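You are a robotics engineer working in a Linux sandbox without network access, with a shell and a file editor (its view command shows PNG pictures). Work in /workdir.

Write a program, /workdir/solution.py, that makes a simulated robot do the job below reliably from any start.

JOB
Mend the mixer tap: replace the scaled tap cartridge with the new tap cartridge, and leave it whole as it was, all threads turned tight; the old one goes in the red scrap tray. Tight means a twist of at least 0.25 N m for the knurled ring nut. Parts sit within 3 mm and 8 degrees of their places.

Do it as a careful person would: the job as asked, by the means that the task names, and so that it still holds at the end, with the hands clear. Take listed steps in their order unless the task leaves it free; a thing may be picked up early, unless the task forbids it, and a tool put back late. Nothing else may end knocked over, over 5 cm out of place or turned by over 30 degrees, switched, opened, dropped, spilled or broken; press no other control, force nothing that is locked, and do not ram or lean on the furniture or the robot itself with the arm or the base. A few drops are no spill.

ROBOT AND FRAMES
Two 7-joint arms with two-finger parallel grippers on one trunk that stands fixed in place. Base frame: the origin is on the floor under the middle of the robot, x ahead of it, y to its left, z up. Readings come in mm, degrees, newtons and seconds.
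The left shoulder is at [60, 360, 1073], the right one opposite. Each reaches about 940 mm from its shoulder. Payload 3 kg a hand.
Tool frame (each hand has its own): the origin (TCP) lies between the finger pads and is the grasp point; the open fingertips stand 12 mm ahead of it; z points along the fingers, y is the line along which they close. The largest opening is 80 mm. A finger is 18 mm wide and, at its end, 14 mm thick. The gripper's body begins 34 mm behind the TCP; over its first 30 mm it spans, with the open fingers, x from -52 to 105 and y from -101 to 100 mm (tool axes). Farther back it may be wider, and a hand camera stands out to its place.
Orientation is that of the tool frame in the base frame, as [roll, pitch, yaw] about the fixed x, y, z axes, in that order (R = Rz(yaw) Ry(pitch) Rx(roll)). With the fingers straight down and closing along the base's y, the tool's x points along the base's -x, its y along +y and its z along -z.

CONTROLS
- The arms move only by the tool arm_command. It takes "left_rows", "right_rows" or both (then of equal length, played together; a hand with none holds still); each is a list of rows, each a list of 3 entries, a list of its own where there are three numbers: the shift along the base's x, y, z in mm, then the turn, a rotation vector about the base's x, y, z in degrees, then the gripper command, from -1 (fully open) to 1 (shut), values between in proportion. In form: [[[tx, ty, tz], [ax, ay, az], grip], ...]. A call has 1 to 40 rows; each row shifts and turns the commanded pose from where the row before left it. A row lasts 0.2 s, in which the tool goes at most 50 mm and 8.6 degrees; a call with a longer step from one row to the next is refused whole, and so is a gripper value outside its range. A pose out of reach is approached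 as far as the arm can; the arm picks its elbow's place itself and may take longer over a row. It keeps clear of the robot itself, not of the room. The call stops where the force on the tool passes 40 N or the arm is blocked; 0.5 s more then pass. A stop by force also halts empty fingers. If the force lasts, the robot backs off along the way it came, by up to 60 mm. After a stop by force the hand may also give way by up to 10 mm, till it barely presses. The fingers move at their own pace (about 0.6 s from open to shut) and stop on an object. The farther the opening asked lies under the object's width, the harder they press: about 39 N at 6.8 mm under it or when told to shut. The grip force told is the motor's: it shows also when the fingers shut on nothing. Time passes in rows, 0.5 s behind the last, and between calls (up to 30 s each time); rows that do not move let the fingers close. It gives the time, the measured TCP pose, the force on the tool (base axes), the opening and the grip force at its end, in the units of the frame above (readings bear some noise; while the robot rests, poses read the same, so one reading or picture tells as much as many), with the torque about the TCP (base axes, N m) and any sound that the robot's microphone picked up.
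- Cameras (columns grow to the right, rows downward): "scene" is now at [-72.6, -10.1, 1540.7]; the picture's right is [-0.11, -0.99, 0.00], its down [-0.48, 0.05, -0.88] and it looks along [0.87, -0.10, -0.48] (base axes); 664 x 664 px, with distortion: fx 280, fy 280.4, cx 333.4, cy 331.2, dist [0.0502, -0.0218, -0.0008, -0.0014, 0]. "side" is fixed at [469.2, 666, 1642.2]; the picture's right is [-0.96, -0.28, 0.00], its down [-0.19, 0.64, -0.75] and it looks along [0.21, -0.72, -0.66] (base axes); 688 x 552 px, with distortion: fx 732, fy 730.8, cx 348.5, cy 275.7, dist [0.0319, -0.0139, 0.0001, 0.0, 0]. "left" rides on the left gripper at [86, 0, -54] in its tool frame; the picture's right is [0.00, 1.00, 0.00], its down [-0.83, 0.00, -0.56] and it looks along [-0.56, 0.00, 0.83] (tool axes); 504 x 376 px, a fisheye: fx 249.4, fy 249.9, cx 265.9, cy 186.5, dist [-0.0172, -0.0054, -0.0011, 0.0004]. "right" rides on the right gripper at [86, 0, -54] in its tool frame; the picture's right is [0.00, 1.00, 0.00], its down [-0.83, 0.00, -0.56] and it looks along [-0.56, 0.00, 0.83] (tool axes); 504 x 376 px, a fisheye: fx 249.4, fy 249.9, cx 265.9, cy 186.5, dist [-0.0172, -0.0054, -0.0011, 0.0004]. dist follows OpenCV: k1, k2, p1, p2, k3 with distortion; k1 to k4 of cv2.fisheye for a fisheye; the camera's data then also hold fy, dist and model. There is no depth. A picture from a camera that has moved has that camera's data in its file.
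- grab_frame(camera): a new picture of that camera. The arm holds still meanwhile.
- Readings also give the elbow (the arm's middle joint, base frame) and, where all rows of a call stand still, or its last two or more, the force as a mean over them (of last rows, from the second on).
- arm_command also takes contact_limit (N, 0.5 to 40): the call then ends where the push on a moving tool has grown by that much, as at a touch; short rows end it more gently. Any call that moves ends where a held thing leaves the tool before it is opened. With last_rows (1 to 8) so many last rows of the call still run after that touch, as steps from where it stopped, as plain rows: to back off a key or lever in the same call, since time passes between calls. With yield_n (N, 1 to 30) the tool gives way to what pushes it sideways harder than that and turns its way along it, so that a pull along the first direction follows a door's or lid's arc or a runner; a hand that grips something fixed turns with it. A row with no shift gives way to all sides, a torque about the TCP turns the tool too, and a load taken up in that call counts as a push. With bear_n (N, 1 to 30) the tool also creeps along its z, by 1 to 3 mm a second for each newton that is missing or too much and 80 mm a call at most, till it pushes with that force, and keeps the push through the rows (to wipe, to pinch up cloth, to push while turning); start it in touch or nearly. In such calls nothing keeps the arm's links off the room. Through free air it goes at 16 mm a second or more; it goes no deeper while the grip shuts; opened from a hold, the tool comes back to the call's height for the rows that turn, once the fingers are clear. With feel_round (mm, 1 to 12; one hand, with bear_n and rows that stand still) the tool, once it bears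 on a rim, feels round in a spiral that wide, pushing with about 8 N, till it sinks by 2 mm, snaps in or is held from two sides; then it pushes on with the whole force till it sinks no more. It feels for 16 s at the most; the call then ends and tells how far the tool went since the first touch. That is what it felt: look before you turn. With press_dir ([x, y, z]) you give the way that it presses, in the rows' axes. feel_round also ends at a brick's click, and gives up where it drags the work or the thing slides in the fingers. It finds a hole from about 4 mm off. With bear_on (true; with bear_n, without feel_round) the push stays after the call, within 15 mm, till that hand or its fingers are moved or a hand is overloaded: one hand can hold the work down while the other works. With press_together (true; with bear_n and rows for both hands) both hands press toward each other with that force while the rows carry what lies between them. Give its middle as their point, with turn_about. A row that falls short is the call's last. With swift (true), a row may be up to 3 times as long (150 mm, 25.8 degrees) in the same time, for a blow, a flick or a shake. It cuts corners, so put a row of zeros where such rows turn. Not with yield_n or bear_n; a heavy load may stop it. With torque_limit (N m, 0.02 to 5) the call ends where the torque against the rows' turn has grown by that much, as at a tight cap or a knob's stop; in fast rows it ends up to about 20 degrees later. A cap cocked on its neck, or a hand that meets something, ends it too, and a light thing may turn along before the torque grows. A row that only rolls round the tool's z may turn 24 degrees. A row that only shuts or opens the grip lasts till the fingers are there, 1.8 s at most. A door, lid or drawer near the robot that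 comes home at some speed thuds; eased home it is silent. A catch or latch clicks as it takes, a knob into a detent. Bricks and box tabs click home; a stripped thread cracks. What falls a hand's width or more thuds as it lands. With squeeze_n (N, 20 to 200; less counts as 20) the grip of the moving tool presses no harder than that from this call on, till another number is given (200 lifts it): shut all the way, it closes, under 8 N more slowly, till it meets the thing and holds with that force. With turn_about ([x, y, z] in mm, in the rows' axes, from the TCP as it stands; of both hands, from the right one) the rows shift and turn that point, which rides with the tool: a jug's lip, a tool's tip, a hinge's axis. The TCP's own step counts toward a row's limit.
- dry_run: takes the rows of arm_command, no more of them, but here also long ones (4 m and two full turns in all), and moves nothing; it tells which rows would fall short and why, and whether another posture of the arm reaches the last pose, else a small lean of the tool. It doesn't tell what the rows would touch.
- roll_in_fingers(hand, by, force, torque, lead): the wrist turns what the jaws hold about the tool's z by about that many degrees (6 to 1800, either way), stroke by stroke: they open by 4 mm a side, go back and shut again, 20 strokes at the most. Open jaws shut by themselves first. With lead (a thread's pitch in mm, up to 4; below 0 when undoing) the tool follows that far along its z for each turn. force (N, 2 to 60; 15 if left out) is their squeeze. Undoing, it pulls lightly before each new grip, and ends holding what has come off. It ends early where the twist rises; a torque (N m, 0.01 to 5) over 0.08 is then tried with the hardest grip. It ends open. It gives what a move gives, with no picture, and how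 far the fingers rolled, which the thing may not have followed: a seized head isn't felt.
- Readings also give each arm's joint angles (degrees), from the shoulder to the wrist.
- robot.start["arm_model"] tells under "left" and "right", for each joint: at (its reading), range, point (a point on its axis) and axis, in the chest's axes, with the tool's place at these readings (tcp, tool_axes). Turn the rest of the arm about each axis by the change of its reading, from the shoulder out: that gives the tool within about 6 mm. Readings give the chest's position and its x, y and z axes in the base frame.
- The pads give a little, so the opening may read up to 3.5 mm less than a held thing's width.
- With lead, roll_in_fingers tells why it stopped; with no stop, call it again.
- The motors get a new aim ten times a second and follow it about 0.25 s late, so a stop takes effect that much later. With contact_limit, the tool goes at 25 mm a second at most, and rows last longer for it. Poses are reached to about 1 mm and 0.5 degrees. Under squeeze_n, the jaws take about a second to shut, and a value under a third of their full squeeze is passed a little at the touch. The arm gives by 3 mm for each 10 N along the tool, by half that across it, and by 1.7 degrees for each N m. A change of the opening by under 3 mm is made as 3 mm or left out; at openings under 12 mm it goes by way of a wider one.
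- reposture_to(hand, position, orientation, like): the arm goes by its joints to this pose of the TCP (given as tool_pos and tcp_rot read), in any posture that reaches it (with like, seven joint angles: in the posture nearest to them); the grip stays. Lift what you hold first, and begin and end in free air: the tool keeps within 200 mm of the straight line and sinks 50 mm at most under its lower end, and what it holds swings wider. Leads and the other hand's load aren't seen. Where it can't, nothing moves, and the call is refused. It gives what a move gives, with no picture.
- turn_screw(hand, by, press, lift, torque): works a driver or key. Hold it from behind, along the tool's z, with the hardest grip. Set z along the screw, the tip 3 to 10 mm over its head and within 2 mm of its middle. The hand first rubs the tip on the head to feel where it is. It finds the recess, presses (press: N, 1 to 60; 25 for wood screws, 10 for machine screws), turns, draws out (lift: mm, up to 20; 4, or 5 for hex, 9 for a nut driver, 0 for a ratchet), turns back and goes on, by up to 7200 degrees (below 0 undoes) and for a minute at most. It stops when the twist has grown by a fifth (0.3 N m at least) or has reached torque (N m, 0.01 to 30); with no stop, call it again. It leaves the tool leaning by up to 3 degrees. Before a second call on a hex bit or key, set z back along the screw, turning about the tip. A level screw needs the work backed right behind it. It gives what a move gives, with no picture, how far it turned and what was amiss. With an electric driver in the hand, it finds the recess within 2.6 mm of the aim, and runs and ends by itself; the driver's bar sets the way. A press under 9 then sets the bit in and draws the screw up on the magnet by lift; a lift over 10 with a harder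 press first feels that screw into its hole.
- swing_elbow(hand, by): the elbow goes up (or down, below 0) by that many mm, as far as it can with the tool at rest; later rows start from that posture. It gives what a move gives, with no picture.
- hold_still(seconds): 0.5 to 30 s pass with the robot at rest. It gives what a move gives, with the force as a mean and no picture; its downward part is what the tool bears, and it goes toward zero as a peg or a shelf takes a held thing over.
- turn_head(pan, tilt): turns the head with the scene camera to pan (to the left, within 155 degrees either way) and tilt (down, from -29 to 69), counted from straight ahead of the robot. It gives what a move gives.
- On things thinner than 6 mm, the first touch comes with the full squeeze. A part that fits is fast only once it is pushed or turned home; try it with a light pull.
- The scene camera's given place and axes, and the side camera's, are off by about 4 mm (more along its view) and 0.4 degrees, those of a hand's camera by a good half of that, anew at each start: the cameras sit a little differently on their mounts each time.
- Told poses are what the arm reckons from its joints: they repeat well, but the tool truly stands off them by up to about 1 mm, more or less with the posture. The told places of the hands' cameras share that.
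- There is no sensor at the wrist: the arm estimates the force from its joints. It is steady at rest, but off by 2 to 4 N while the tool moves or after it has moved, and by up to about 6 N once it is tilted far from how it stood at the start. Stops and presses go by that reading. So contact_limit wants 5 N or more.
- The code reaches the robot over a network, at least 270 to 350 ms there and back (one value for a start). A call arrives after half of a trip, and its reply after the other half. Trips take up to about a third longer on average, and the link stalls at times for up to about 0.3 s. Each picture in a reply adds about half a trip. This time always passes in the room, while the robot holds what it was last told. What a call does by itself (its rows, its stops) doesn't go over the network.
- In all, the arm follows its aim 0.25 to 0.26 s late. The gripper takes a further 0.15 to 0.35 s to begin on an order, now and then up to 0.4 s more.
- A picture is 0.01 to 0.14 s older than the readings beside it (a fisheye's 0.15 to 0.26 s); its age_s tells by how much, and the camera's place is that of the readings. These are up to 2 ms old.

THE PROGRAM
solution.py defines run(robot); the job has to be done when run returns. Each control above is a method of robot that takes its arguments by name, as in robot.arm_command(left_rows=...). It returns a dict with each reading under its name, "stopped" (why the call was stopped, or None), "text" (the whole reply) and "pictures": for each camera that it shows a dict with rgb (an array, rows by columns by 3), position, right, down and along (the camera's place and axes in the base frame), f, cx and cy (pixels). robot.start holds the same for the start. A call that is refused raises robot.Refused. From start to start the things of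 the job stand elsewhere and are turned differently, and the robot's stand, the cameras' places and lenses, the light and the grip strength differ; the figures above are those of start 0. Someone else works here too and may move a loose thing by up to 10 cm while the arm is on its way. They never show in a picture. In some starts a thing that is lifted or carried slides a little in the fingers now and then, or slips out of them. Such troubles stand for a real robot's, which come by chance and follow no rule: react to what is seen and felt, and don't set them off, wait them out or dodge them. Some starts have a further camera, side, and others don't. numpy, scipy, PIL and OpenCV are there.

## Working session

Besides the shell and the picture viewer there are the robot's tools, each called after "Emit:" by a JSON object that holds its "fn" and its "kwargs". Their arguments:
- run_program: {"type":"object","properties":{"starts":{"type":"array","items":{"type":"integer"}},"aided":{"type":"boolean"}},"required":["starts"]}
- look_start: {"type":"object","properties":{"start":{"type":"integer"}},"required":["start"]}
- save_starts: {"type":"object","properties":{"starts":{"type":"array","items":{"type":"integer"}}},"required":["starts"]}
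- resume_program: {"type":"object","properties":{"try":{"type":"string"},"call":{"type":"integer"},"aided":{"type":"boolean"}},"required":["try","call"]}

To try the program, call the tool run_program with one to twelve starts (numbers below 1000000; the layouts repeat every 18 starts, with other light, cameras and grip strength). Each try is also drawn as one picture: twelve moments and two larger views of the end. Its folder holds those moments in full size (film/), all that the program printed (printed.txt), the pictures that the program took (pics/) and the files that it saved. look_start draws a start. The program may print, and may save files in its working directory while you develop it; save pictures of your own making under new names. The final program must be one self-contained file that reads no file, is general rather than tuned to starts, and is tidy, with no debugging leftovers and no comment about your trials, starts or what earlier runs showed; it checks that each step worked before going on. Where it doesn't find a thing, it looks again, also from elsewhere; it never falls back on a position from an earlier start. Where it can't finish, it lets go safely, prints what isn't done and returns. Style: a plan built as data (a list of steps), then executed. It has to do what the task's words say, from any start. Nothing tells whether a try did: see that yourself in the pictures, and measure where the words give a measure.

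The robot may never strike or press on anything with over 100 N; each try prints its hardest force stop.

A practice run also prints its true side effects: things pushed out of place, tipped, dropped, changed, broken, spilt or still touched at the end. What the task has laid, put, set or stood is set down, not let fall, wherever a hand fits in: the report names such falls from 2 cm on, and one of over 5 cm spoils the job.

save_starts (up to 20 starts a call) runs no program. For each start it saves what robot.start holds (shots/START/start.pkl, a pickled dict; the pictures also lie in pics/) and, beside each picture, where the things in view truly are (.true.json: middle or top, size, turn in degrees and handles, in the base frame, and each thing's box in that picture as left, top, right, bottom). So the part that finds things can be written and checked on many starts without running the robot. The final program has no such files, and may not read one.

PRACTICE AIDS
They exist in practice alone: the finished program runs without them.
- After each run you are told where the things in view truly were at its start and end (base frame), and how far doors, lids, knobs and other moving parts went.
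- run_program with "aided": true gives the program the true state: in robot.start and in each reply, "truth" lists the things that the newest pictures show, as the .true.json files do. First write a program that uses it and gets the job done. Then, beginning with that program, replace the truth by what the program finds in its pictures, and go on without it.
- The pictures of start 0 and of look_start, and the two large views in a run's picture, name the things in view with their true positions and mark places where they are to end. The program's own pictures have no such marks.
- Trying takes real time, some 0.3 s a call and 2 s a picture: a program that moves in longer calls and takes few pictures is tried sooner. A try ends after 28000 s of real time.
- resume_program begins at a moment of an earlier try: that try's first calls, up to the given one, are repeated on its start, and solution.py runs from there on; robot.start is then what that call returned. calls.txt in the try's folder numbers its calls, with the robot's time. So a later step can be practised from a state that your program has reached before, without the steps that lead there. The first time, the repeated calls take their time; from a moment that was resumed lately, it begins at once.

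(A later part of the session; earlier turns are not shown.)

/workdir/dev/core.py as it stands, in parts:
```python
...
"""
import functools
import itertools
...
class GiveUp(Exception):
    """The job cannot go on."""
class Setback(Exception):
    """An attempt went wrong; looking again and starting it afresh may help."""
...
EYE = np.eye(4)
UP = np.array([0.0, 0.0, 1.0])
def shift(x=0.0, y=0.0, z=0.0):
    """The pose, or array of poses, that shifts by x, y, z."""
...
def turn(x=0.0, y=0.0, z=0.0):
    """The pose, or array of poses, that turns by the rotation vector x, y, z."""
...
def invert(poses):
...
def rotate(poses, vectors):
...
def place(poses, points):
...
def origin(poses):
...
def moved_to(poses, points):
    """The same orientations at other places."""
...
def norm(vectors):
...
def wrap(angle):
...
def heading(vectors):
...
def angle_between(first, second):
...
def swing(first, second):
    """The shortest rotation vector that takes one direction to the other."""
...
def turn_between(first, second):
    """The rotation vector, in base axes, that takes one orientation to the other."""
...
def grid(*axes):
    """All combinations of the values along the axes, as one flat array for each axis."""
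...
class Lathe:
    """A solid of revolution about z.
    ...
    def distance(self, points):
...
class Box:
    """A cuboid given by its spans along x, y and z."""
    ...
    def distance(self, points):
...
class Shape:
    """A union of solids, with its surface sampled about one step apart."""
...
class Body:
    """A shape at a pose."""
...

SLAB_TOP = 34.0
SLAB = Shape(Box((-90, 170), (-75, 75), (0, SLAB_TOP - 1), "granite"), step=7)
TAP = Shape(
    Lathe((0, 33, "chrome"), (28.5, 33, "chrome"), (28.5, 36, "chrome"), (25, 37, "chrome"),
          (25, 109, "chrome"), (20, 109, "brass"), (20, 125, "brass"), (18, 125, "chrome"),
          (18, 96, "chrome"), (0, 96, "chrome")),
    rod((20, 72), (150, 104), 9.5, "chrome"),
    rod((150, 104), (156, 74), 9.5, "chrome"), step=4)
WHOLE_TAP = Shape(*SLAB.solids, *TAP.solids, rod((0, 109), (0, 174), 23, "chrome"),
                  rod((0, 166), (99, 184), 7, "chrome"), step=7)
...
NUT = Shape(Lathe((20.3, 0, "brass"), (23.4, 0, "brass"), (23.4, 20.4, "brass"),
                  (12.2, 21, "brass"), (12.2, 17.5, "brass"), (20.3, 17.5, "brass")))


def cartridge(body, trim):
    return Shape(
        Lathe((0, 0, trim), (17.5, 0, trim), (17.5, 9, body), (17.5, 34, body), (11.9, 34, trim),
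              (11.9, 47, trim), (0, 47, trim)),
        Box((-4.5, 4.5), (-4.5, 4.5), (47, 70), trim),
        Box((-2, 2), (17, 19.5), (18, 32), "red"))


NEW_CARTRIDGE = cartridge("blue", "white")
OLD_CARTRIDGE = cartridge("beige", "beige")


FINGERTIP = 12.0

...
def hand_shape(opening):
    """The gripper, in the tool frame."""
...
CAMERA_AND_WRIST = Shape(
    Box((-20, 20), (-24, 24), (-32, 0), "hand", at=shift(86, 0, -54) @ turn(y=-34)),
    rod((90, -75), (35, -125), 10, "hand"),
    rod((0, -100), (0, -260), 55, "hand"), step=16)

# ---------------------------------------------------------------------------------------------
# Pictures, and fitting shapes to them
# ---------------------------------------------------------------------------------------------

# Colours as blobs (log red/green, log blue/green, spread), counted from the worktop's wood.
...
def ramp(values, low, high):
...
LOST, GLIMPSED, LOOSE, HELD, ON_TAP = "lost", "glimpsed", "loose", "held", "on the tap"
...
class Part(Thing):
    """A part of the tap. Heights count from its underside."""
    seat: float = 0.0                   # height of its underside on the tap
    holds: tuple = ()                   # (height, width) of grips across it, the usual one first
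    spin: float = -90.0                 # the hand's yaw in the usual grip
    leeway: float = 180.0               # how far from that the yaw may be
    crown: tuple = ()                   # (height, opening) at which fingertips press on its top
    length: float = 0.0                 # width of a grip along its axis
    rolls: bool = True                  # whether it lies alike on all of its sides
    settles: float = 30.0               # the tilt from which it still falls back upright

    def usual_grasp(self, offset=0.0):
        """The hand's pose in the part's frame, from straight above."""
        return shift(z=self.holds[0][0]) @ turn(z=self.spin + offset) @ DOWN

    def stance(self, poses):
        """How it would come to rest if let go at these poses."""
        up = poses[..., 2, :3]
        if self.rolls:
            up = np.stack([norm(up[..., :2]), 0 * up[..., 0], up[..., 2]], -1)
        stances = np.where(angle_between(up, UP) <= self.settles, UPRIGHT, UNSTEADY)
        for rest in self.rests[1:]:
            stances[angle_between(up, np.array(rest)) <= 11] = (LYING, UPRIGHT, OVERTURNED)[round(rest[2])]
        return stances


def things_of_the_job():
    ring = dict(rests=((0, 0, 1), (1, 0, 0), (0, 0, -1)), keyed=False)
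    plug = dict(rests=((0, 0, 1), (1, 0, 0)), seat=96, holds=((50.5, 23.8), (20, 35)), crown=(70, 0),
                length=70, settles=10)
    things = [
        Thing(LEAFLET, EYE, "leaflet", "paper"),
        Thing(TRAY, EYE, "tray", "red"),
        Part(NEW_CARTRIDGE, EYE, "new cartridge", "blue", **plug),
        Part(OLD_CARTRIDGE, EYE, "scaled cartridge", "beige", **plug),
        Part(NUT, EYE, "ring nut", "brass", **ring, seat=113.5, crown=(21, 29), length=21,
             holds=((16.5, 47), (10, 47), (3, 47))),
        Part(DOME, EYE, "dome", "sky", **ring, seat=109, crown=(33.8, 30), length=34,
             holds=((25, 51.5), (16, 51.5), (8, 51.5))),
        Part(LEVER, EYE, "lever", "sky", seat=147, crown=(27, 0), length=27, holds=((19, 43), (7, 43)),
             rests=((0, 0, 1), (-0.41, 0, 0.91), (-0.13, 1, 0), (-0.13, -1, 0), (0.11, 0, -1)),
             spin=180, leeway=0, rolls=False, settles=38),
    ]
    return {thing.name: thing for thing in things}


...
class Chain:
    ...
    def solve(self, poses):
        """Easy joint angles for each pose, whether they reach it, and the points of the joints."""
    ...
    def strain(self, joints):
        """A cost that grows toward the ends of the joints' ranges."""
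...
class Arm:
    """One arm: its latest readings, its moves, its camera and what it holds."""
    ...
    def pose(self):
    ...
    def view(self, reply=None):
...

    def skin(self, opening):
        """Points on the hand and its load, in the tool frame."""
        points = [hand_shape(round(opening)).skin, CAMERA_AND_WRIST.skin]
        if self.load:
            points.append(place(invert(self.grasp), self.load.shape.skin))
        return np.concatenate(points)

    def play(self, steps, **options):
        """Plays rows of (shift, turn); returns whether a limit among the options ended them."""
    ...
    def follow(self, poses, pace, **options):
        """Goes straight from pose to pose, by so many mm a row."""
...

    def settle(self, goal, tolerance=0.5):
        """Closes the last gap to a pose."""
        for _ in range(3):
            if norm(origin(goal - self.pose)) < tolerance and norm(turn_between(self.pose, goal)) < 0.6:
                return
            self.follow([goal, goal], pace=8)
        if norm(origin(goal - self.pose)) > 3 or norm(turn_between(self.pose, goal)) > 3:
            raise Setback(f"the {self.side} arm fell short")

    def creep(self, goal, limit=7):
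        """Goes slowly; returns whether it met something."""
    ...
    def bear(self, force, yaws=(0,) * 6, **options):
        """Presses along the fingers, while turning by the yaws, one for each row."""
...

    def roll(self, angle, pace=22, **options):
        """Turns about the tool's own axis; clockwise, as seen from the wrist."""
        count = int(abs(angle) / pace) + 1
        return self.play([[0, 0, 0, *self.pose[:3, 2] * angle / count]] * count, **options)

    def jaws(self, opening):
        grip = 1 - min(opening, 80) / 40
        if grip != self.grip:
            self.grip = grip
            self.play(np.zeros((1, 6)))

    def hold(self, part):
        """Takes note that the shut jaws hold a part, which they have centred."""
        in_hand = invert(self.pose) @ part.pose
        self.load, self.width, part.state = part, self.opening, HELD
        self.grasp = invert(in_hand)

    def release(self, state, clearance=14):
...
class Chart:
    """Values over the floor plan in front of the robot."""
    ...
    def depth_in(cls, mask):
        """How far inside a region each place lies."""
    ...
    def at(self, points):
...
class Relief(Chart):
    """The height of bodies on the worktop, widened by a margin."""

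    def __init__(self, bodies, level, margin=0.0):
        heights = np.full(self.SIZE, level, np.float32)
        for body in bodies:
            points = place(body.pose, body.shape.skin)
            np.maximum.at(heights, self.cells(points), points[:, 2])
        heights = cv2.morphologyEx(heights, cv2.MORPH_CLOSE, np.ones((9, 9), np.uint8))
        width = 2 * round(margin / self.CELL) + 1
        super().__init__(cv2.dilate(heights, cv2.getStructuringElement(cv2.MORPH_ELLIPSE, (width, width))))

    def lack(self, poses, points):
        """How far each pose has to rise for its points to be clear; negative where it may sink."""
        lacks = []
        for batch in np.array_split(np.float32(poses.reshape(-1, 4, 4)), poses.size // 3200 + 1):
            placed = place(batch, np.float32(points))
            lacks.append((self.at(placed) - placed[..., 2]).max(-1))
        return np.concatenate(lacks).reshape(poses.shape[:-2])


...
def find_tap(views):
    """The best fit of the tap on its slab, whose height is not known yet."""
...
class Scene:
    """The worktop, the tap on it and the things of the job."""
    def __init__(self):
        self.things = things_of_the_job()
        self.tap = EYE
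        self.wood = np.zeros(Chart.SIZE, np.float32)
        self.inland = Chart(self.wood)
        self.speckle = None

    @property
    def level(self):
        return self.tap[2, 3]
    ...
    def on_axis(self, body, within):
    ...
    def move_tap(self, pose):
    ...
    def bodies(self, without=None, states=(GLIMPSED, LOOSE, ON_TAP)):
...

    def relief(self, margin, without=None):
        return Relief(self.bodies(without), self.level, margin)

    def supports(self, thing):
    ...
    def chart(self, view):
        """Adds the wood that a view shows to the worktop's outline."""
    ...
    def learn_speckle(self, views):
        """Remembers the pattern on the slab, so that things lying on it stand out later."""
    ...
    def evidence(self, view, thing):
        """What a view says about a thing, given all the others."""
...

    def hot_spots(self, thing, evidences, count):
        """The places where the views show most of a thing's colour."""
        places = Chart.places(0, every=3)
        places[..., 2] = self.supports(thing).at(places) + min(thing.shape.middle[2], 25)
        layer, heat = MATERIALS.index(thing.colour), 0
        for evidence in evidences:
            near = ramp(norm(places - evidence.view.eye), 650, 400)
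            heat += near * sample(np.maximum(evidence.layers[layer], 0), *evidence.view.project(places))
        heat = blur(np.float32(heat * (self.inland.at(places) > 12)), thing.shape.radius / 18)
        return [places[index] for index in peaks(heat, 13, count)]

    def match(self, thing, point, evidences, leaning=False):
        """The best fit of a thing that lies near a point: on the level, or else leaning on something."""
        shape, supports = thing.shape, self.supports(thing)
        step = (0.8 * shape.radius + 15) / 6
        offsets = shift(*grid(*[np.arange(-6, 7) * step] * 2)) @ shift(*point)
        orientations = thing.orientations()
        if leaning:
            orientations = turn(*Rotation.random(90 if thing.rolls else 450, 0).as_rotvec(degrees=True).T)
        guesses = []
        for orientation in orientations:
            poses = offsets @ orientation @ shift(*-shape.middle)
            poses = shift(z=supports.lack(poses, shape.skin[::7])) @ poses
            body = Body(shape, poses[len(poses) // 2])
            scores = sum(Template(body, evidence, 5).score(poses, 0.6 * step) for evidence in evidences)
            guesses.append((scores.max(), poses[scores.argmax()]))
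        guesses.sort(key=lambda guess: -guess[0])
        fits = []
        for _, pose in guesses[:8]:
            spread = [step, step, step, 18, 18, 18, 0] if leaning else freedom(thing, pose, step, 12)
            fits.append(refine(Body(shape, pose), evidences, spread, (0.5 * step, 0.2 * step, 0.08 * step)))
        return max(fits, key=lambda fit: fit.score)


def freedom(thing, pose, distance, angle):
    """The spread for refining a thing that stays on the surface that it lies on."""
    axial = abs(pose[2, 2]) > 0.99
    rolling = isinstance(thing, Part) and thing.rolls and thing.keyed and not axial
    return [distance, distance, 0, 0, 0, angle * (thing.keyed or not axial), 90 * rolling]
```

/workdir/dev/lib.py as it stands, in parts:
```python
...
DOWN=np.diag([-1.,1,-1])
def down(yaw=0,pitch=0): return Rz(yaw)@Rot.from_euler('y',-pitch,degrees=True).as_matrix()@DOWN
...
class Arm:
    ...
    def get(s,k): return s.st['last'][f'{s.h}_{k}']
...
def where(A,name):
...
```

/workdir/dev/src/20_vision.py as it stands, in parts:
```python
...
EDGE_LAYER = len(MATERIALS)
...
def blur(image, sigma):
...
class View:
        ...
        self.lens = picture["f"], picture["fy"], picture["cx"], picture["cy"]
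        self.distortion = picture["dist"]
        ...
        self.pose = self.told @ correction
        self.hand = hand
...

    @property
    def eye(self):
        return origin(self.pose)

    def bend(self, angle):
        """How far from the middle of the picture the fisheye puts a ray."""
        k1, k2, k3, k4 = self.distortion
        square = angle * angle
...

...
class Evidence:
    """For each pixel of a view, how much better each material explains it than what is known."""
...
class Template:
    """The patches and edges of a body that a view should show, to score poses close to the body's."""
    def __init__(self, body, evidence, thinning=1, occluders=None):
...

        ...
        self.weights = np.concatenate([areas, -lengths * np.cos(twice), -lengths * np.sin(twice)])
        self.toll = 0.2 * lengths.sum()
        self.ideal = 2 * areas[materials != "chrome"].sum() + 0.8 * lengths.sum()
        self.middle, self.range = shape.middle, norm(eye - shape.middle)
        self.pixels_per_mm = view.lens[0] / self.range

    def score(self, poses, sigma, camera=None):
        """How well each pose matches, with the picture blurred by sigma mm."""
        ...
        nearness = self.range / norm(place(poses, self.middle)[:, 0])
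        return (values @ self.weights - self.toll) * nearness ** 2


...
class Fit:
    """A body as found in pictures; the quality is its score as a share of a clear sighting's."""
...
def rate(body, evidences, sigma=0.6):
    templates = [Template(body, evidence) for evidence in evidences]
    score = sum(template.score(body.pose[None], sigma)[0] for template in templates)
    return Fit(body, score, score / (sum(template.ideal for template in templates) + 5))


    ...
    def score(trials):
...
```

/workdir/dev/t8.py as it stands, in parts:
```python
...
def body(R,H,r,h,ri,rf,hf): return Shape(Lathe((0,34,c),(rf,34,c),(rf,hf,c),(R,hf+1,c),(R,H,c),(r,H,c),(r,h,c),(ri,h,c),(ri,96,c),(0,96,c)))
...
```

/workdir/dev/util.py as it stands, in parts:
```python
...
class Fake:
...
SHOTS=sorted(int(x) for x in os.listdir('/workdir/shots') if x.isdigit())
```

```bash
cd /workdir/dev; python - <<'E'
p='src/40_scene.py'; s=open(p).read()
s=s.replace("near = ramp(norm(places - evidence.view.eye), 650, 400)","steep = ramp(angle_between(evidence.view.eye - places, UP), 62, 48)").replace("heat += near *","heat += steep *")
open(p,'w').write(s)
E
cat src/*.py > core.py; rm -f ../m.png; timeout 570 python t12.py
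```

```text
016_start1 search tap lever [763.0, 452.0, 927.0] [([763.0, 451.0, 926.0], 0.82, [0.72])] 1.2s
    tap lever flat err [ 0.8  0.2 -0.5] tilt 90/90 yaw -43/-43.0 q 0.91 s 116 2.5s [0.72, 0.75]
    tap lever lean err [-0.9 -1.1 -0.7] tilt 82/90 yaw -44/-43.0 q 0.83 s 106 8.4s [0.63, 0.64]
016_start1 search tap dome [502.0, 845.0, 17.0] [([739.0, 217.0, 968.0], 0.07, [0.25]), ([721.0, 22.0, 935.0], 0.15, [0.69]), ([682.0, 288.0, 968.0], 0.16, [0.46])] 1.5s
    new tap cartridge flat err [ 0.6 -0.   0. ] tilt 0/0 yaw 154/156.0 q 1.01 s 152 1.2s [0.98, 0.92]
    new tap cartridge lean err [0.4 0.1 1. ] tilt 2/0 yaw 157/156.0 q 1.03 s 153 1.9s [0.98, 0.93]
016_start1 search new tap cartridge [809.0, 104.0, 979.0] [] 0.0s
016_start3 search tap lever [672.0, 38.0, 955.0] [([673.0, 37.0, 954.0], 0.78, [0.81])] 1.5s
    tap lever flat err [ 0.7 -0.3 -0.2] tilt 24/24 yaw 13/12.0 q 0.80 s 151 2.7s [0.66, 0.83]
    tap lever lean err [-10.1   2.4  15. ] tilt 142/24 yaw 15/12.0 q 0.50 s 80 8.1s [0.26, 0.5]
016_start3 search tap dome [711.0, 328.0, 927.0] [([711.0, 328.0, 927.0], 1.18, [1.12]), ([704.0, 158.0, 968.0], 0.12, [0.31]), ([582.0, -20.0, 935.0], 0.09, [0.73])] 1.5s
    tap dome flat err [0.5 0.5 0.2] tilt 0/0 yaw -180/-96.0 q 1.18 s 140 0.9s [1.08, 1.1]
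    tap dome lean err [0.3 0.6 0.5] tilt 0/0 yaw 160/-96.0 q 1.18 s 140 2.0s [1.08, 1.1]
    new tap cartridge flat err [ 0.7 -0.2  0. ] tilt 0/0 yaw -80/-76.0 q 0.96 s 145 1.3s [0.96, 0.89]
    new tap cartridge lean err [ 0.3 -0.1  1.2] tilt 2/0 yaw -75/-76.0 q 1.00 s 150 2.0s [0.96, 0.97]
016_start3 search new tap cartridge [582.0, 313.0, 17.0] [] 0.0s
016_start4 search tap lever [601.0, 253.0, 923.0] [([601.0, 252.0, 924.0], 1.22, [1.12]), ([573.0, -135.0, 926.0], 0.13, [0.37])] 2.8s
    tap lever flat err [ 0.2 -0.7  0.5] tilt 174/174 yaw 5/5.0 q 1.21 s 229 2.5s [1.13, 1.02]
    tap lever lean err [ 0.4 -0.7  0. ] tilt 174/174 yaw 5/5.0 q 1.22 s 230 8.1s [1.13, 1.03]
016_start4 search tap dome None [([572.0, 358.0, 927.0], 1.15, [0.83]), ([659.0, 180.0, 968.0], 0.12, [0.39]), ([563.0, -115.0, 927.0], -0.19, [0.11])] 1.5s
016_start5 search tap lever [787.0, 67.0, 923.0] [([691.0, 135.0, 957.0], 0.19, [0.58])] 1.3s
016_start5 search tap dome [773.0, 209.0, 927.0] [([774.0, 210.0, 927.0], 1.41, [0.64]), ([668.0, 93.0, 960.0], 0.13, [0.31]), ([726.0, 202.0, 968.0], 0.64, [0.33])] 1.7s
016_start6 search tap lever [842.0, 439.0, 930.0] [([841.0, 440.0, 930.0], 0.85, [1.07])] 1.5s
016_start6 search tap dome [563.0, 503.0, 927.0] [([802.0, 413.0, 927.0], 0.64, [0.43]), ([563.0, 499.0, 927.0], 0.69, [1.11]), ([707.0, 207.0, 968.0], 0.1, [0.35])] 1.6s
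    tap dome flat err [-0.3  0.5  0.2] tilt 0/0 yaw -180/-119.0 q 1.19 s 129 1.0s [1.05, 1.02]
    tap dome lean err [-0.1  0.5 -0.6] tilt 1/0 yaw 162/-119.0 q 1.22 s 133 2.1s [1.08, 1.08]
    new tap cartridge flat err [-0.6  0.7  0. ] tilt 0/0 yaw -1/-9.0 q 0.92 s 133 1.5s [0.94, 1.0]
    new tap cartridge lean err [0.3 1.6 0.7] tilt 2/0 yaw 81/-9.0 q 0.97 s 135 2.4s [1.04, 1.01]
016_start6 search new tap cartridge [274.0, 62.0, 35.0] [([838.0, 445.0, 927.0], 0.36, [0.51])] 0.9s
016_start7 search tap lever [710.0, 432.0, 930.0] [([709.0, 431.0, 930.0], 1.04, [1.05])] 1.4s
    tap lever flat err [-0.2  0.4 -0.1] tilt 0/0 yaw -3/-3.0 q 1.05 s 189 2.9s [1.01, 0.95]
    tap lever lean err [ 1.5 -0.3  8.5] tilt 152/0 yaw -0/-3.0 q 1.11 s 132 10.2s [0.71, 0.47]
016_start7 search tap dome [583.0, 579.0, 927.0] [([705.0, 164.0, 968.0], 0.09, [0.27]), ([720.0, 243.0, 968.0], 0.09, [0.38]), ([699.0, 243.0, 968.0], 0.08, [0.29])] 1.9s
    tap dome flat err [0.3 0.9 0.2] tilt 180/180 yaw -180/-117.0 q 1.22 s 146 1.2s [0.7, 0.78]
    tap dome lean err [0.3 0.6 0.4] tilt 178/180 yaw 45/-117.0 q 1.24 s 152 2.5s [0.75, 0.82]
    new tap cartridge flat err [-0.7  0.3  0. ] tilt 0/0 yaw 80/78.0 q 1.00 s 142 1.5s [1.0, 0.96]
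    new tap cartridge lean err [-0.9  0.4  1. ] tilt 2/0 yaw 80/78.0 q 1.02 s 143 2.3s [1.0, 0.98]
016_start7 search new tap cartridge [183.0, 131.0, 64.0] [] 0.0s
```

```bash
cd /workdir/dev; cat > src/50_planning.py <<'E'


# ---------------------------------------------------------------------------------------------
# Choosing poses and routes
# ---------------------------------------------------------------------------------------------

APPROACH = 45.0         # the straight stretch to and from a grip
HEADROOM = 440.0        # how high the wrist may be over the worktop, under what hangs there
YAWS = np.arange(-180, 180, 15)


def effort(arm, poses, relief, points):
    """What each pose costs an arm; infinite if it is out of reach or the points would hit something."""
    costs = np.full(len(poses), np.inf)
    free = np.flatnonzero(relief.lack(poses, points) < -1)
    if len(free):
        joints, reached, knuckles = arm.chain.solve(poses[free])
        forearm = np.linspace(knuckles[:, 3], knuckles[:, 5], 6)
        below = relief.at(forearm[..., None, :] + rotate(turn(z=YAWS[::3]), np.array([60, 0, 0])))
        clear = (below.max(-1) + 65 < forearm[..., 2]).all(0) & (forearm[-1, :, 2] < relief.floor + HEADROOM)
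        costs[free] = np.where(reached & clear, arm.chain.strain(joints), np.inf)
    return costs


def route(arm, goal, scene):
    """Poses that lead to a goal: straight up, across above everything, and straight down."""
    start = arm.pose
    tilts = [swing(-UP, pose[:3, 2]) for pose in (start, goal)]
    yaws = [heading((turn(*-tilt) @ pose @ DOWN)[:3, 0]) for tilt, pose in zip(tilts, (start, goal))]
    bearing = wrap(np.diff(heading(origin(np.array([start, goal])) - arm.chain.shoulder))[0])
    wanted = bearing - arm.chain.roll_sign * (arm.chain.solve(goal[None])[0][0, 6] - arm.joints[6])
    yaws[1] = yaws[0] + wanted + wrap(yaws[1] - yaws[0] - wanted)
    pace = 25 if arm.load else 40
    count = int(max(norm(origin(goal - start)[:2]) / pace,
                    np.hypot(yaws[1] - yaws[0], norm(tilts[1] - tilts[0])) / 8)) + 2
    poses = (shift(*np.linspace(origin(start) * [1, 1, 0], origin(goal) * [1, 1, 0], count).T)
             @ turn(*np.linspace(*tilts, count).T) @ turn(z=np.linspace(*yaws, count)) @ DOWN)
    relief = Relief(scene.bodies(), scene.level + 55, margin=18)
    heights = np.maximum(relief.lack(poses, arm.skin(arm.opening)) + 25, min(start[2, 3], goal[2, 3]))
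    apart = np.abs(np.subtract.outer(np.arange(count), np.arange(count)))
    poses = shift(z=(heights - pace * apart).max(1)) @ poses
    return [poses[0], *poses, poses[-1], goal], pace


def viewpoint(arm, scene, point, size, ranges, earlier=None):
    """The cost of the best pose for looking at something of a size, unlike an earlier eye, and the pose."""
    ranges, tilts, yaws = grid(ranges, [-30, 0, 30], YAWS)
    poses = shift(*point) @ turn(z=yaws) @ DOWN @ turn(y=tilts) @ shift(z=-ranges)
    rays = place(poses, arm.camera)[:, 0] - point
    way = point + np.linspace(0.15, 1, 16)[:, None, None] * rays
    gaps = np.min([body.distance(way).min(0) for body in scene.bodies() if norm(body.middle - point) > 25], 0)
    relief = Relief(scene.bodies(), scene.level + 60, margin=15)
    costs = (effort(arm, poses, relief, arm.skin(80) + 15 * UP) + 4 * ranges / size + np.abs(tilts) / 4
             + 30 * ramp(gaps, 18, -5) + norm(turn_between(arm.pose, poses)) / 60)
    if earlier is not None:
        costs += 30 * ramp(angle_between(rays, earlier - point), 48, 0)
    return costs.min(), poses[costs.argmin()]


@dataclass
class Grip:
    """A way for an arm to hold a part: the hand's pose in the part's frame."""
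    arm: Arm
    grasp: np.ndarray
    width: float
    opening: float
    cost: float


def usual_grasps(part):
    """The grasps with which a part goes onto the tap, their widths and how awkward they are."""
    offsets = YAWS[np.abs(YAWS) <= part.leeway]
    return (part.usual_grasp(offsets), np.full(len(offsets), part.holds[0][1]),
            np.abs(offsets) / (5 if part.keyed else 30))


def all_grasps(part):
    """Grasps across and along a part's axis as it lies, their widths and how awkward they are."""
    up = part.pose[2, :3]
    spins = part.spin + YAWS if abs(up[2]) > 0.9 else heading(up) + YAWS
    (height, width), spins_and_leans = np.transpose(part.holds), (spins, np.arange(-180, 180, 7.5))
    hold, spin, lean = grid(range(len(height)), *spins_and_leans)
    across = shift(z=height[hold]) @ turn(z=spin) @ DOWN @ turn(y=lean)
    spin, lean = grid(spins, [-90, 90])
    along = shift(z=part.length / 2) @ turn(z=spin) @ turn(x=lean) @ shift(z=-part.wall)
    grasps = np.concatenate([across, along])
    widths = np.concatenate([width[hold], np.full(len(along), part.length)])
    hands = part.pose @ grasps
    tilt, slant = angle_between(hands[:, :3, 2], -UP), np.abs(90 - angle_between(hands[:, :3, 1], UP))
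    costs = 0.25 * tilt + 0.5 * slant + np.concatenate([4 * hold, np.full(len(along), 25)])
    keep = np.flatnonzero((tilt < 76) & (slant < 35))
    x, y, z = np.moveaxis(place(invert(grasps[keep]), part.shape.skin[::2]), -1, 0)
    in_the_way = (z < -31) | ((np.abs(x) < 11) & (np.abs(y) > widths[keep, None] / 2 + 1) & (z < FINGERTIP + 1))
    keep = keep[~in_the_way.any(1)]
    return grasps[keep], widths[keep], costs[keep]


def grips(arm, scene, part, grasps, widths, costs):
    """Those of the grasps that an arm can take, the best first."""
    relief, found = scene.relief(margin=2, without=part), []
    for width in set(widths):
        left = np.flatnonzero(widths == width)
        for price, gap in ((0, 26), (6, 16), (20, 8)):
            opening = min(80, width + gap)
            hands, skin = part.pose @ grasps[left], arm.skin(opening)
            totals = price + costs[left] + effort(arm, hands, relief, skin)
            free = np.isfinite(totals)
            totals[free] += effort(arm, hands[free] @ shift(z=-APPROACH), relief, skin)
            free = np.isfinite(totals)
            found += [Grip(arm, grasps[index], width, opening, total)
                      for index, total in zip(left[free], totals[free])]
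            left = left[~free]
    return sorted(found, key=lambda grip: grip.cost)


def free_spots(scene, part, arms):
    """Places on bare wood where the arms can easily get at a part, and what each costs."""
    places = Chart.places(scene.level, every=9).reshape(-1, 3)
    room = Chart.depth_in(scene.relief(0, without=part).values < scene.level + 1).at(places)
    inland = scene.inland.at(places)
    keep = (room > part.shape.radius + 25) & (inland > 70) & (Chart(blur(scene.wood, 8)).at(places) > 0.4)
    places, room, inland = places[keep], room[keep], inland[keep]
    costs = (0.06 * norm(places - origin(scene.tap)) + 25 * ramp(room - part.shape.radius, 75, 25)
             + 25 * ramp(inland, 190, 70))
    for thing in scene.bodies(part, states=(GLIMPSED,))[2:]:
        costs += 10 * ramp(thing.distance(places), 150, 80)
    for arm in arms:
        joints, reached, _ = arm.chain.solve(shift(*places.T) @ shift(z=100) @ DOWN)
        joints[:, 6] = 0
        costs += np.where(reached, arm.chain.strain(joints), np.inf)
    best = np.argsort(costs)[:240:4]
    return places[best], costs[best]


@dataclass
class Move:
    """A grip, and the hand's pose for setting the part down from it."""
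    grip: Grip
    pose: np.ndarray
    stance: int
    cost: float


def plan_move(scene, part, options, spots, spot_costs, stance_costs):
    """The best way to set a part down on one of the spots, with one of the grips; None if there is none."""
    if not options or not len(spots):
        return None
    tilts = np.arange(-45, 76, 7.5)
    hands = DOWN @ turn(y=-tilts)
    choices = []
    for grip in options[:400]:
        parts = hands @ invert(grip.grasp)
        stances = part.stance(parts)
        heights = -place(parts, part.shape.skin[::3])[..., 2].min(-1)
        drops = np.maximum(2 - place(hands, grip.arm.skin(grip.opening, EYE)[::3])[..., 2].min(-1) - heights, 0)
        askew = np.where(stances == UPRIGHT, angle_between(parts[:, :3, 2], UP), 0)
        costs = grip.cost + np.array(stance_costs)[stances] + 0.25 * np.abs(tilts) + 0.6 * askew + 3 * drops
        choices += [(costs[index], grip, shift(z=heights[index] + drops[index]) @ hands[index], stances[index])
                    for index in np.flatnonzero((drops < 8) & np.isfinite(costs))]
    choices.sort(key=lambda choice: choice[0])
    relief, best, tried = scene.relief(margin=8, without=part), None, set()
    spot, yaws = grid(range(len(spots)), YAWS)
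    for cost, grip, hand, stance in choices:
        if best and cost + spot_costs.min() >= best.cost or len(tried) >= 24:
            break
        kind = (grip.arm, *np.round(hand[2, 2:] * [50, 0.1]))
        if kind in tried:
            continue
        tried.add(kind)
        middle = place(hand @ invert(grip.grasp), part.shape.middle)[0] * [1, 1, 0]
        poses = shift(*spots[spot].T) @ turn(z=yaws) @ shift(*-middle) @ hand
        skin = grip.arm.skin(grip.opening, EYE)[::3]
        load = place(invert(grip.grasp), part.shape.skin[::9])
        costs = cost + spot_costs[spot] + effort(grip.arm, shift(z=1.5) @ poses, relief, np.vstack([skin, load]))
        costs += norm(turn_between(part.pose @ grip.grasp, poses)) / 30
        if costs.min() < (best.cost if best else np.inf):
            best = Move(grip, poses[costs.argmin()], stance, costs.min())
    return best
E
```

```text
(no output)
```

```bash
cd /workdir/dev; python - <<'E'
def sub(p,*pairs):
    s=open(p).read()
    for a,b in pairs:
        assert a in s,(p,a)
        s=s.replace(a,b)
    open(p,'w').write(s)
sub('src/15_shapes.py',
('''def cartridge(body, trim):
    return Shape(
        Lathe((0, 0, trim), (17.5, 0, trim), (17.5, 9, body), (17.5, 34, body), (11.9, 34, trim),
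              (11.9, 47, trim), (0, 47, trim)),
        Box((-4.5, 4.5), (-4.5, 4.5), (47, 70), trim),
        Box((-2, 2), (17, 19.5), (18, 32), "red"))


NEW_CARTRIDGE = cartridge("blue", "white")
OLD_CARTRIDGE = cartridge("beige", "beige")


FINGERTIP''','''NEW_CARTRIDGE = Shape(
    Lathe((0, 0, "white"), (17.5, 0, "white"), (17.5, 9, "blue"), (17.5, 34, "blue"),
          (11.9, 34, "white"), (11.9, 47, "white"), (0, 47, "white")),
    Box((-4.5, 4.5), (-4.5, 4.5), (47, 70), "white"),
    Box((-2, 2), (17, 19.5), (18, 32), "red"))
OLD_CARTRIDGE = Shape(Lathe(*((*corner, "beige") for corner in (
    (0, 0), (17.5, 0), (17.5, 34), (11.9, 34), (11.9, 47), (5.3, 47), (5.3, 70), (0, 70)))))

FINGERTIP'''),
('''(12.2, 17.5, "brass"), (20.3, 17.5, "brass")))

''','''(12.2, 17.5, "brass"), (20.3, 17.5, "brass")))'''),
('''(0, -260), 55, "hand"), step=16)''','''(0, -260), 55, "hand"), step=16)


def hand_points(opening):
    """Points all over the hand, in the tool frame."""
    return np.concatenate([hand_shape(round(opening)).skin, CAMERA_AND_WRIST.skin])'''))
sub('src/20_vision.py',
('''        self.toll = 0.2 * lengths.sum()
        self.ideal = 2 * areas[materials != "chrome"].sum() + 0.8 * lengths.sum()
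''','''        self.outline = lengths.sum()
        self.ideal = 2 * areas[materials != "chrome"].sum() + 0.8 * self.outline
'''),
('''    def score(self, poses, sigma, camera=None):''','''    def score(self, poses, sigma, camera=None, first_layer=0):'''),
('''        return (values @ self.weights - self.toll) * nearness ** 2''','''        return (values @ (self.weights * (self.layer >= first_layer)) - 0.2 * self.outline) * nearness ** 2'''),
('''    score = sum(template.score(body.pose[None], sigma)[0] for template in templates)
    return Fit(body, score, score / (sum(template.ideal for template in templates) + 5))''',
'''    score, edges, ideal, outline = np.sum(
        [(template.score(body.pose[None], sigma)[0], template.score(body.pose[None], sigma, None, EDGE_LAYER)[0],
          template.ideal, template.outline) for template in templates], axis=0)
    return Fit(body, score, min(score / (ideal + 5), edges / (0.55 * outline + 1)))'''))
sub('src/25_things.py',
('''    holds: tuple = () ''','''    mouth: float = 0.0                  # how far above its seat it first meets the tap
    holds: tuple = () '''),
('''    rolls: bool = True ''','''    wall: float = 0.0                   # how far off the axis such a grip lies
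    rolls: bool = True '''),
('''    ring = dict(rests=((0, 0, 1), (1, 0, 0), (0, 0, -1)), keyed=False)
    plug = dict(rests=((0, 0, 1), (1, 0, 0)), seat=96, holds=((50.5, 23.8), (20, 35)), crown=(70, 0),
                length=70, settles=10)''','''    ring = dict(rests=((0, 0, 1), (1, 0, 0), (0, 0, -1)), keyed=False, wall=15)
    plug = dict(rests=((0, 0, 1), (1, 0, 0)), seat=96, mouth=29, holds=((50.5, 23.8), (20, 35)),
                crown=(70, 0), length=70, settles=10)'''),
('''"beige", **plug)''','''"beige", **plug, keyed=False)'''),
('seat=113.5, crown','seat=113.5, mouth=15, crown'),('seat=109, crown','seat=109, mouth=26, crown'),
('''seat=147, crown=(27, 0), length=27, holds=((19, 43), (7, 43)),
             rests''','''seat=147, mouth=19, crown=(27, 0), length=27, wall=8,
             holds=((19, 43), (7, 43)), spin=180, leeway=0, rolls=False, settles=38,
             rests'''),
('''(0.11, 0, -1)),
             spin=180, leeway=0, rolls=False, settles=38),''','''(0.11, 0, -1))),'''))
sub('src/30_arm.py',
('''    def skin(self, opening):
        """Points on the hand and its load, in the tool frame."""
        points = [hand_shape(round(opening)).skin, CAMERA_AND_WRIST.skin]
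        if self.load:
            points.append(place(invert(self.grasp), self.load.shape.skin))
        return np.concatenate(points)
''','''    @property
    def skin(self):
        """Points on the hand and its load, in the tool frame."""
        if not self.load:
            return hand_points(80)
        return np.concatenate([hand_points(self.opening), place(invert(self.grasp), self.load.shape.skin)])
'''),
('''    def roll(self, angle, pace=22, **options):
        """Turns about the tool's own axis; clockwise, as seen from the wrist."""
        count = int(abs(angle) / pace) + 1
        return self.play([[0, 0, 0, *self.pose[:3, 2] * angle / count]] * count, **options)

    def jaws(self, opening):
        grip = 1 - min(opening, 80) / 40
        if grip != self.grip:
            self.grip = grip
            self.play(np.zeros((1, 6)))

    def hold(self, part):
        """Takes note that the shut jaws hold a part, which they have centred."""
        in_hand = invert(self.pose) @ part.pose
        self.load, self.width, part.state = part, self.opening, HELD
        self.grasp = invert(in_hand)
''','''    def roll(self, angle, pace=20, rise=0.0, **options):
        """Turns about the tool's own axis; clockwise, as seen from the wrist."""
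        count = int(abs(angle) / pace) + 1
        return self.play([np.array([0, 0, rise, *self.pose[:3, 2] * angle]) / count] * count, **options)

    def room_to_roll(self, way):
        """The angle by which the wrist can easily roll on: clockwise for way 1, back for way -1."""
        end = (self.chain.high[6] - 44) if way * self.chain.roll_sign > 0 else (self.chain.low[6] + 44)
        return (end - self.joints[6]) * self.chain.roll_sign

    def jaws(self, opening, now=True):
        """Sets the opening, now or along with the next move."""
        self.grip = 1 - min(opening, 80) / 40
        if now:
            self.play(np.zeros((1, 6)))

    def hold(self, part, grasp):
        """Takes note that the jaws hold a part; of the planned grasp, only their own line is sure."""
        x, _, z = origin(invert(part.pose @ grasp) @ self.pose)
        self.load, self.width, self.grasp, part.state = part, self.opening, grasp @ shift(x, 0, z), HELD
'''))
sub('src/40_scene.py',
('''    """The height of bodies on the worktop, widened by a margin."""

    def __init__(self, bodies, level, margin=0.0):
        heights = np.full(self.SIZE, level, np.float32)''','''    """The height of bodies on the worktop, widened by a margin, and no lower than a floor."""

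    def __init__(self, bodies, level, margin=0.0, floor=0.0):
        self.level = level
        heights = np.full(self.SIZE, level + floor, np.float32)'''),
('''    def relief(self, margin, without=None):
        return Relief(self.bodies(without), self.level, margin)
''','''    def relief(self, margin, without=None, floor=0.0):
        return Relief(self.bodies(without), self.level, margin, floor)

    def whims(self, count):
        """Costs that make for a different choice after a setback."""
        return self.random.uniform(0, 6 * min(self.setbacks, 4), count)
'''),
('''        self.speckle = None

''','''        self.speckle = None
        self.setbacks, self.random = 0, np.random.default_rng(0)

'''))
s=open('src/40_scene.py').read()
s=s[:s.index('    def match(self')]+'''    def match(self, thing, point, evidences, leaning=False):
        """The best fit of a thing that lies near a point: on the level, or else leaning on something."""
        shape, supports = thing.shape, self.supports(thing)
        step = (0.8 * shape.radius + 15) / 6
        offsets = shift(*grid(*[np.arange(-6, 7) * step] * 2)) @ shift(*point)
        orientations = any_orientations(thing) if leaning else thing.orientations()
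        batches = (offsets @ orientation @ shift(*-shape.middle) for orientation in orientations)
        batches = (shift(z=supports.lack(poses, shape.skin[::7])) @ poses for poses in batches)
        return best_fit(thing, batches, evidences, step, leaning)

    def match_on_tap(self, part, evidences):
        """The best fit of a part that has come to lie on top of the tap."""
        offsets = shift(*grid([-12, -6, 0, 6, 12], [-12, -6, 0, 6, 12], np.arange(-12, 45, 6))) @ self.seat(part)
        spins = turn(z=np.arange(0, 360, 20) if part.keyed else [0])
        batches = (offsets @ shift(z=part.shape.middle[2]) @ orientation @ shift(z=-part.shape.middle[2])
                   for orientation in [*spins, *any_orientations(part)])
        return best_fit(part, batches, evidences, 6, leaning=True)

    def sightings(self, thing, views, count, also=()):
        """Fits of a thing at the likeliest places in some views, the best first, and the evidence."""
        evidences = [self.evidence(view, thing) for view in views]
        points = [*also, *(point for point in self.hot_spots(thing, evidences, count)
                           if all(norm((point - other)[:2]) > 15 for other in also))]
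        fits = [self.match(thing, point, evidences) for point in points]
        return sorted(fits, key=lambda fit: -fit.quality), evidences


def any_orientations(part):
    return turn(*Rotation.random(90 if part.rolls else 450, 0).as_rotvec(degrees=True).T)


def best_fit(thing, batches, evidences, step, leaning):
    """The best fit of a thing, starting from batches of poses that differ only by their place."""
    guesses = []
    for poses in batches:
        body = Body(thing.shape, poses[len(poses) // 2])
        scores = sum(Template(body, evidence, 5).score(poses, 0.6 * step) for evidence in evidences)
        guesses.append((scores.max(), poses[scores.argmax()]))
    guesses.sort(key=lambda guess: -guess[0])
    fits = []
    for _, pose in guesses[:8]:
        spread = [step, step, step, 18, 18, 18, 0] if leaning else freedom(thing, pose, step, 12)
        fits.append(refine(Body(thing.shape, pose), evidences, spread, (0.5 * step, 0.2 * step, 0.08 * step)))
    return max(fits, key=lambda fit: fit.score)


'''+s[s.index('def freedom('):]
open('src/40_scene.py','w').write(s)
sub('src/50_planning.py',
('relief.floor + HEADROOM','relief.level + HEADROOM'),
('''    relief = Relief(scene.bodies(), scene.level + 55, margin=18)
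    heights = np.maximum(relief.lack(poses, arm.skin(arm.opening)) + 25, min(start[2, 3], goal[2, 3]))
    apart = np.abs(np.subtract.outer(np.arange(count), np.arange(count)))
    poses = shift(z=(heights - pace * apart).max(1)) @ poses
''','''    ends = np.array([start[2, 3], goal[2, 3]])
    heights = np.maximum(scene.relief(margin=22, floor=55).lack(poses, arm.skin) + 25, ends.min())
    heights[[0, -1]] = np.maximum(heights[[0, -1]], ends)
    apart = np.abs(np.subtract.outer(np.arange(count), np.arange(count)))
    poses = shift(z=(heights - 1.2 * pace * apart).max(1)) @ poses
'''),
('''    relief = Relief(scene.bodies(), scene.level + 60, margin=15)
    costs = (effort(arm, poses, relief, arm.skin(80) + 15 * UP) + 4 * ranges / size + np.abs(tilts) / 4
             + 30 * ramp(gaps, 18, -5) + norm(turn_between(arm.pose, poses)) / 60)''',
'''    costs = (effort(arm, poses, scene.relief(margin=15, floor=60), arm.skin + 15 * UP) + 4 * ranges / size
             + np.abs(tilts) / 4 + 30 * ramp(gaps, 18, -5) + norm(turn_between(arm.pose, poses)) / 60
             + scene.whims(len(poses)))'''),
('part.pose @ grasps[left], arm.skin(opening)','part.pose @ grasps[left], hand_points(opening)'),
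('''    relief, found = scene.relief(margin=2, without=part), []
''','''    relief, costs, found = scene.relief(margin=2, without=part), costs + scene.whims(len(costs)), []
'''),
('grip.arm.skin(grip.opening, EYE)','hand_points(grip.opening)'),
('''             + 25 * ramp(inland, 190, 70))''','''             + 25 * ramp(inland, 190, 70) + scene.whims(len(places)))'''))
E
cat > src/60_handling.py <<'E'


# ---------------------------------------------------------------------------------------------
# Finding, picking up and setting down
# ---------------------------------------------------------------------------------------------

SEEN, SURE = 0.25, 0.45         # qualities of a fit that is worth a closer look, and of one to go by


def difference(thing, pose):
    """By how many mm and degrees a pose differs from a thing's, as far as it shows."""
    turned = norm(turn_between(thing.pose, pose)) if thing.keyed else angle_between(thing.pose[:3, 2], pose[:3, 2])
    return norm(Body(thing.shape, pose).middle - thing.middle), turned


class Handler:
    """Both arms at the worktop. One of them works at a time; the main one is nearest to the tap."""

    def __init__(self, robot):
        readings = dict(robot.start)
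        self.arms = [Arm(robot, side, readings) for side in ("left", "right")]
        self.main = self.arms[0]
        self.scene = Scene()

    def go(self, arm, goal):
        arm.follow(*route(arm, goal, self.scene))
        arm.settle(goal, tolerance=4)

    def retire(self, arm):
        if not arm.retired:
            self.go(arm, arm.rest)

    def travel(self, arm, goal):
        for other in self.arms:
            if other is not arm:
                self.retire(other)
        self.go(arm, goal)

    def look_from(self, arm, pose):
        arm.jaws(80, now=False)
        self.travel(arm, pose)
        return arm.view()

    def look_at(self, point, size, ranges, earlier=None):
        """A view of a point by whichever arm is better placed; None if neither can."""
        choices = []
        for arm in self.arms:
            cost, pose = viewpoint(arm, self.scene, point, size, ranges, earlier)
            choices.append((cost + 10 * arm.retired + 10 * (arm is not self.main), arm, pose))
        cost, arm, pose = min(choices, key=lambda choice: choice[0])
        return self.look_from(arm, pose) if np.isfinite(cost) else None

    def inspect(self, thing, point, follow_up=True):
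        """Looks closely, from two sides, at a point; returns whether a thing was found there."""
        scene, size, views = self.scene, thing.shape.radius, []
        for _ in range(2):
            ranges = max(75, 1.4 * size) * np.array([1, 1.3, 1.7, 2.3, 3])
            views.append(self.look_at(point, size, ranges, views[0].eye if views else None))
            if not views[-1]:
                return False
        (fit, *_), evidences = scene.sightings(thing, views, 2, also=[point])
        if fit.quality > SURE and norm(fit.body.middle[:2] - point[:2]) > 60 and follow_up:
            return self.inspect(thing, fit.body.middle, follow_up=False)
        if isinstance(thing, Part) and fit.quality < 0.85:
            others = [scene.match(thing, fit.body.middle if fit.quality > SEEN else point, evidences, True)]
            if norm((point - origin(scene.tap))[:2]) < 70:
                others.append(scene.match_on_tap(thing, evidences))
            fit = max([fit, *others], key=lambda other: other.score * (1.12 if other is fit else 1))
        if fit.quality < SURE:
            return False
        thing.pose, thing.state = fit.body.pose, LOOSE
        if isinstance(thing, Part) and np.less(difference(thing, scene.seat(thing)), (8, 8)).all():
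            thing.pose, thing.state = scene.seat(thing), ON_TAP
        return True

    def locate(self, thing):
        """Finds out just where a thing is, searching the worktop if need be."""
        if thing.state not in (LOST, GLIMPSED) or thing.state == GLIMPSED and self.inspect(thing, thing.middle):
            return
        scene, thing.state, view, looked = self.scene, LOST, None, []
        for point in scene.lookouts(thing.middle):
            view = self.look_at(point, 200, [170, 215], view and view.eye)
            for fit in scene.sightings(thing, [view], 3)[0] if view else ():
                middle = fit.body.middle
                if fit.quality > SEEN and all(norm(middle - other) > 25 for other in looked):
                    if self.inspect(thing, middle):
                        return
                    looked.append(middle)
        if not self.inspect(thing, origin(scene.tap) + 140 * UP):
            raise GiveUp(f"the {thing.name} is nowhere to be seen")

    def confirm(self, arm, thing):
        """Makes sure that a thing still lies where it is thought to."""
        evidences = [self.scene.evidence(arm.view(), thing)]
        spins = (0, 90, 180, 270) if thing.keyed and isinstance(thing, Part) and thing.rolls else (0,)
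        fit = max((refine(Body(thing.shape, thing.pose @ turn(z=spin)), evidences,
                          freedom(thing, thing.pose, 4, 8), (2.5, 1.2, 0.6), stiffness=0.5) for spin in spins),
                  key=lambda fit: fit.score)
        shifted, turned = difference(thing, fit.body.pose)
        if fit.quality < 0.8 * SURE:
            thing.state = GLIMPSED
        elif shifted > 2 or turned > 2:
            thing.pose = fit.body.pose
        if thing.state == GLIMPSED or shifted > 10 or turned > 20:
            raise Setback(f"the {thing.name} is not where it was")

    def check_hold(self, arm):
        """Looks whether the load has slid or turned in the jaws."""
        part = arm.load
        evidences = [self.scene.evidence(arm.view(), part)]
        fit = max((refine(Body(part.shape, shift(z=-sag) @ part.pose), evidences,
                          [3, 0.3, 3, 0, 8, 0, 4 * part.keyed], axes=arm.pose, stiffness=1) for sag in (0, 6, 12)),
                  key=lambda fit: fit.score)
        x, _, z = origin(invert(arm.pose) @ fit.body.pose @ arm.grasp) - 0
        change = turn_between(EYE, invert(part.pose) @ fit.body.pose)
        if abs(x) > 2.8 or abs(z) > 3.5 or norm(change[:2]) > 4:
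            part.pose = fit.body.pose
        elif part.keyed:
            part.pose = part.pose @ turn(z=change[2])
        arm.grasp = invert(part.pose) @ arm.pose

    def pick(self, part, grip):
        arm = grip.arm
        arm.jaws(grip.opening, now=False)
        self.travel(arm, part.pose @ grip.grasp @ shift(z=-APPROACH))
        if part.state != ON_TAP:
            self.confirm(arm, part)
        self.seize(part, grip)
        arm.hold(part, grip.grasp)
        if not self.lift(arm):
            raise Setback(f"the {part.name} is stuck")

    def seize(self, part, grip):
        """Goes the last stretch to a part and shuts the jaws on it."""
        arm, goal = grip.arm, part.pose @ grip.grasp
        arm.settle(goal @ shift(z=-APPROACH), tolerance=1.5)
        if not arm.creep(goal, limit=8):
            arm.settle(goal)
            arm.jaws(0)
            if abs(arm.opening + 1 - grip.width) < 3:
                return
        if part.state != ON_TAP:
            part.state = GLIMPSED
        raise Setback(f"the jaws did not get hold of the {part.name}")

    def lift(self, arm, limit=40):
        """Draws the load slowly off the tap; lets go of it if it is fast there."""
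        part = arm.load
        if self.scene.on_axis(part, 30) and arm.follow([shift(z=24) @ arm.pose], 2, contact_limit=limit):
            arm.release(GLIMPSED)
        return part.state == HELD

    def back_off(self, arm):
        arm.follow([arm.pose @ shift(z=-APPROACH)], 15)

    def carry(self, part, move, into=None):
        """Takes a part, unless it is held already, and sets it down, perhaps into another thing."""
        arm = move.grip.arm
        if part.state != HELD:
            self.pick(part, move.grip)
        self.travel(arm, shift(z=30) @ move.pose)
        if into:
            self.confirm(arm, into)
        arm.follow([shift(z=-1.5) @ move.pose], 3, contact_limit=6)
        if arm.pose[2, 3] > move.pose[2, 3] + 16:
            raise Setback(f"something is in the way of the {part.name}")
        arm.release(LOOSE, move.grip.opening - arm.opening)
        self.back_off(arm)
        if angle_between(part.pose[:3, 2], UP) > 4:
            part.state = GLIMPSED
            return
        part.pose = moved_to(turn(*swing(part.pose[:3, 2], UP)) @ part.pose, origin(part.pose))
        part.pose[2, 3] = self.scene.supports(part).at(origin(part.pose))
        self.confirm(arm, part)

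    def options(self, part):
        """All the grips that may move a part: the one it is held in, if it is."""
        for arm in self.arms:
            if arm.load is part:
                return [Grip(arm, arm.grasp, arm.width, min(arm.width + 18, 80), 0)]
        grasps, widths, costs = all_grasps(part)
        return sorted((grip for arm in self.arms
                       for grip in grips(arm, self.scene, part, grasps, widths, costs + 10 * (arm is not self.main))),
                      key=lambda grip: grip.cost)

    def rearrange(self, part, arm):
        """Moves a part to a free spot within an arm's reach, and as far toward upright as one grip allows."""
        move = plan_move(self.scene, part, self.options(part), *free_spots(self.scene, part, arm),
                         stance_costs=(0, 100, 200, 300))
        if move:
            return self.carry(part, move)
        if part.state != HELD:
            part.state = GLIMPSED
        raise Setback(f"there is no way to move the {part.name}")

    def recover(self):
        """Frees the hands after a setback."""
        for arm in self.arms:
            if arm.load and self.lift(arm):
                self.check_hold(arm)
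            elif arm.pose[2, 3] < self.scene.level + 190:
                if arm.grip == 1 and arm.opening > 4:
                    arm.jaws(arm.opening + 14)
                self.back_off(arm)
        for part in self.scene.things.values():
            if part.state == LOST and isinstance(part, Part) and self.scene.on_axis(part, 60):
                part.pose, part.state = shift(z=part.mouth) @ self.scene.seat(part), GLIMPSED
E
cat > src/70_job.py <<'E'


# ---------------------------------------------------------------------------------------------
# The job
# ---------------------------------------------------------------------------------------------

TIGHT = 0.45            # N m of measured twist; the job asks for 0.25, and the reading is rough
SEATED = 1.6            # how far above its seat a part may stand


class Job(Handler):
    """The steps of the job. Each goes by where its part is, so it can be begun afresh at any point."""

    def survey(self):
        """Finds the tap, the worktop's outline and what else stands on it."""
        scene, views = self.scene, [arm.first_view for arm in self.arms]
        other_looks = itertools.product((-60, 120), self.arms)
        fit = find_tap(views)
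        while not fit or fit.quality < SEEN:
            angle, arm = next(other_looks, (0, None))
            if not arm:
                raise GiveUp("the tap is nowhere to be seen")
            arm.roll(np.clip(angle, arm.room_to_roll(-1), arm.room_to_roll(1)))
            views.append(arm.view())
            fit = find_tap(views[-1:])
        for name in ("lever", "dome", "ring nut", "scaled cartridge"):
            scene.things[name].state = ON_TAP
        scene.move_tap(fit.body.pose)
        self.main = min(self.arms, key=lambda arm: norm(arm.chain.shoulder - origin(scene.tap)))
        for view in views:
            scene.chart(view)
        self.glimpse(views)

    def glimpse(self, views):
        """Looks in some views for the things that have not been seen yet."""
        for thing in self.scene.things.values():
            if thing.state == LOST:
                fits, _ = self.scene.sightings(thing, views, 2)
                if fits and fits[0].quality > SEEN:
                    thing.pose, thing.state = fits[0].body.pose, GLIMPSED

    def measure(self, lever):
        """Gets the tap's height by touch, then its place and the camera's error from close views."""
        scene, arm = self.scene, self.main
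        view = self.look_from(arm, self.over_tap(lever, 215))
        fit = refine(Body(WHOLE_TAP, scene.tap), [Evidence(view, beyond=0.3)], [5, 5, 5, 0, 0, 2, 0], (4, 1.5))
        scene.move_tap(fit.body.pose)
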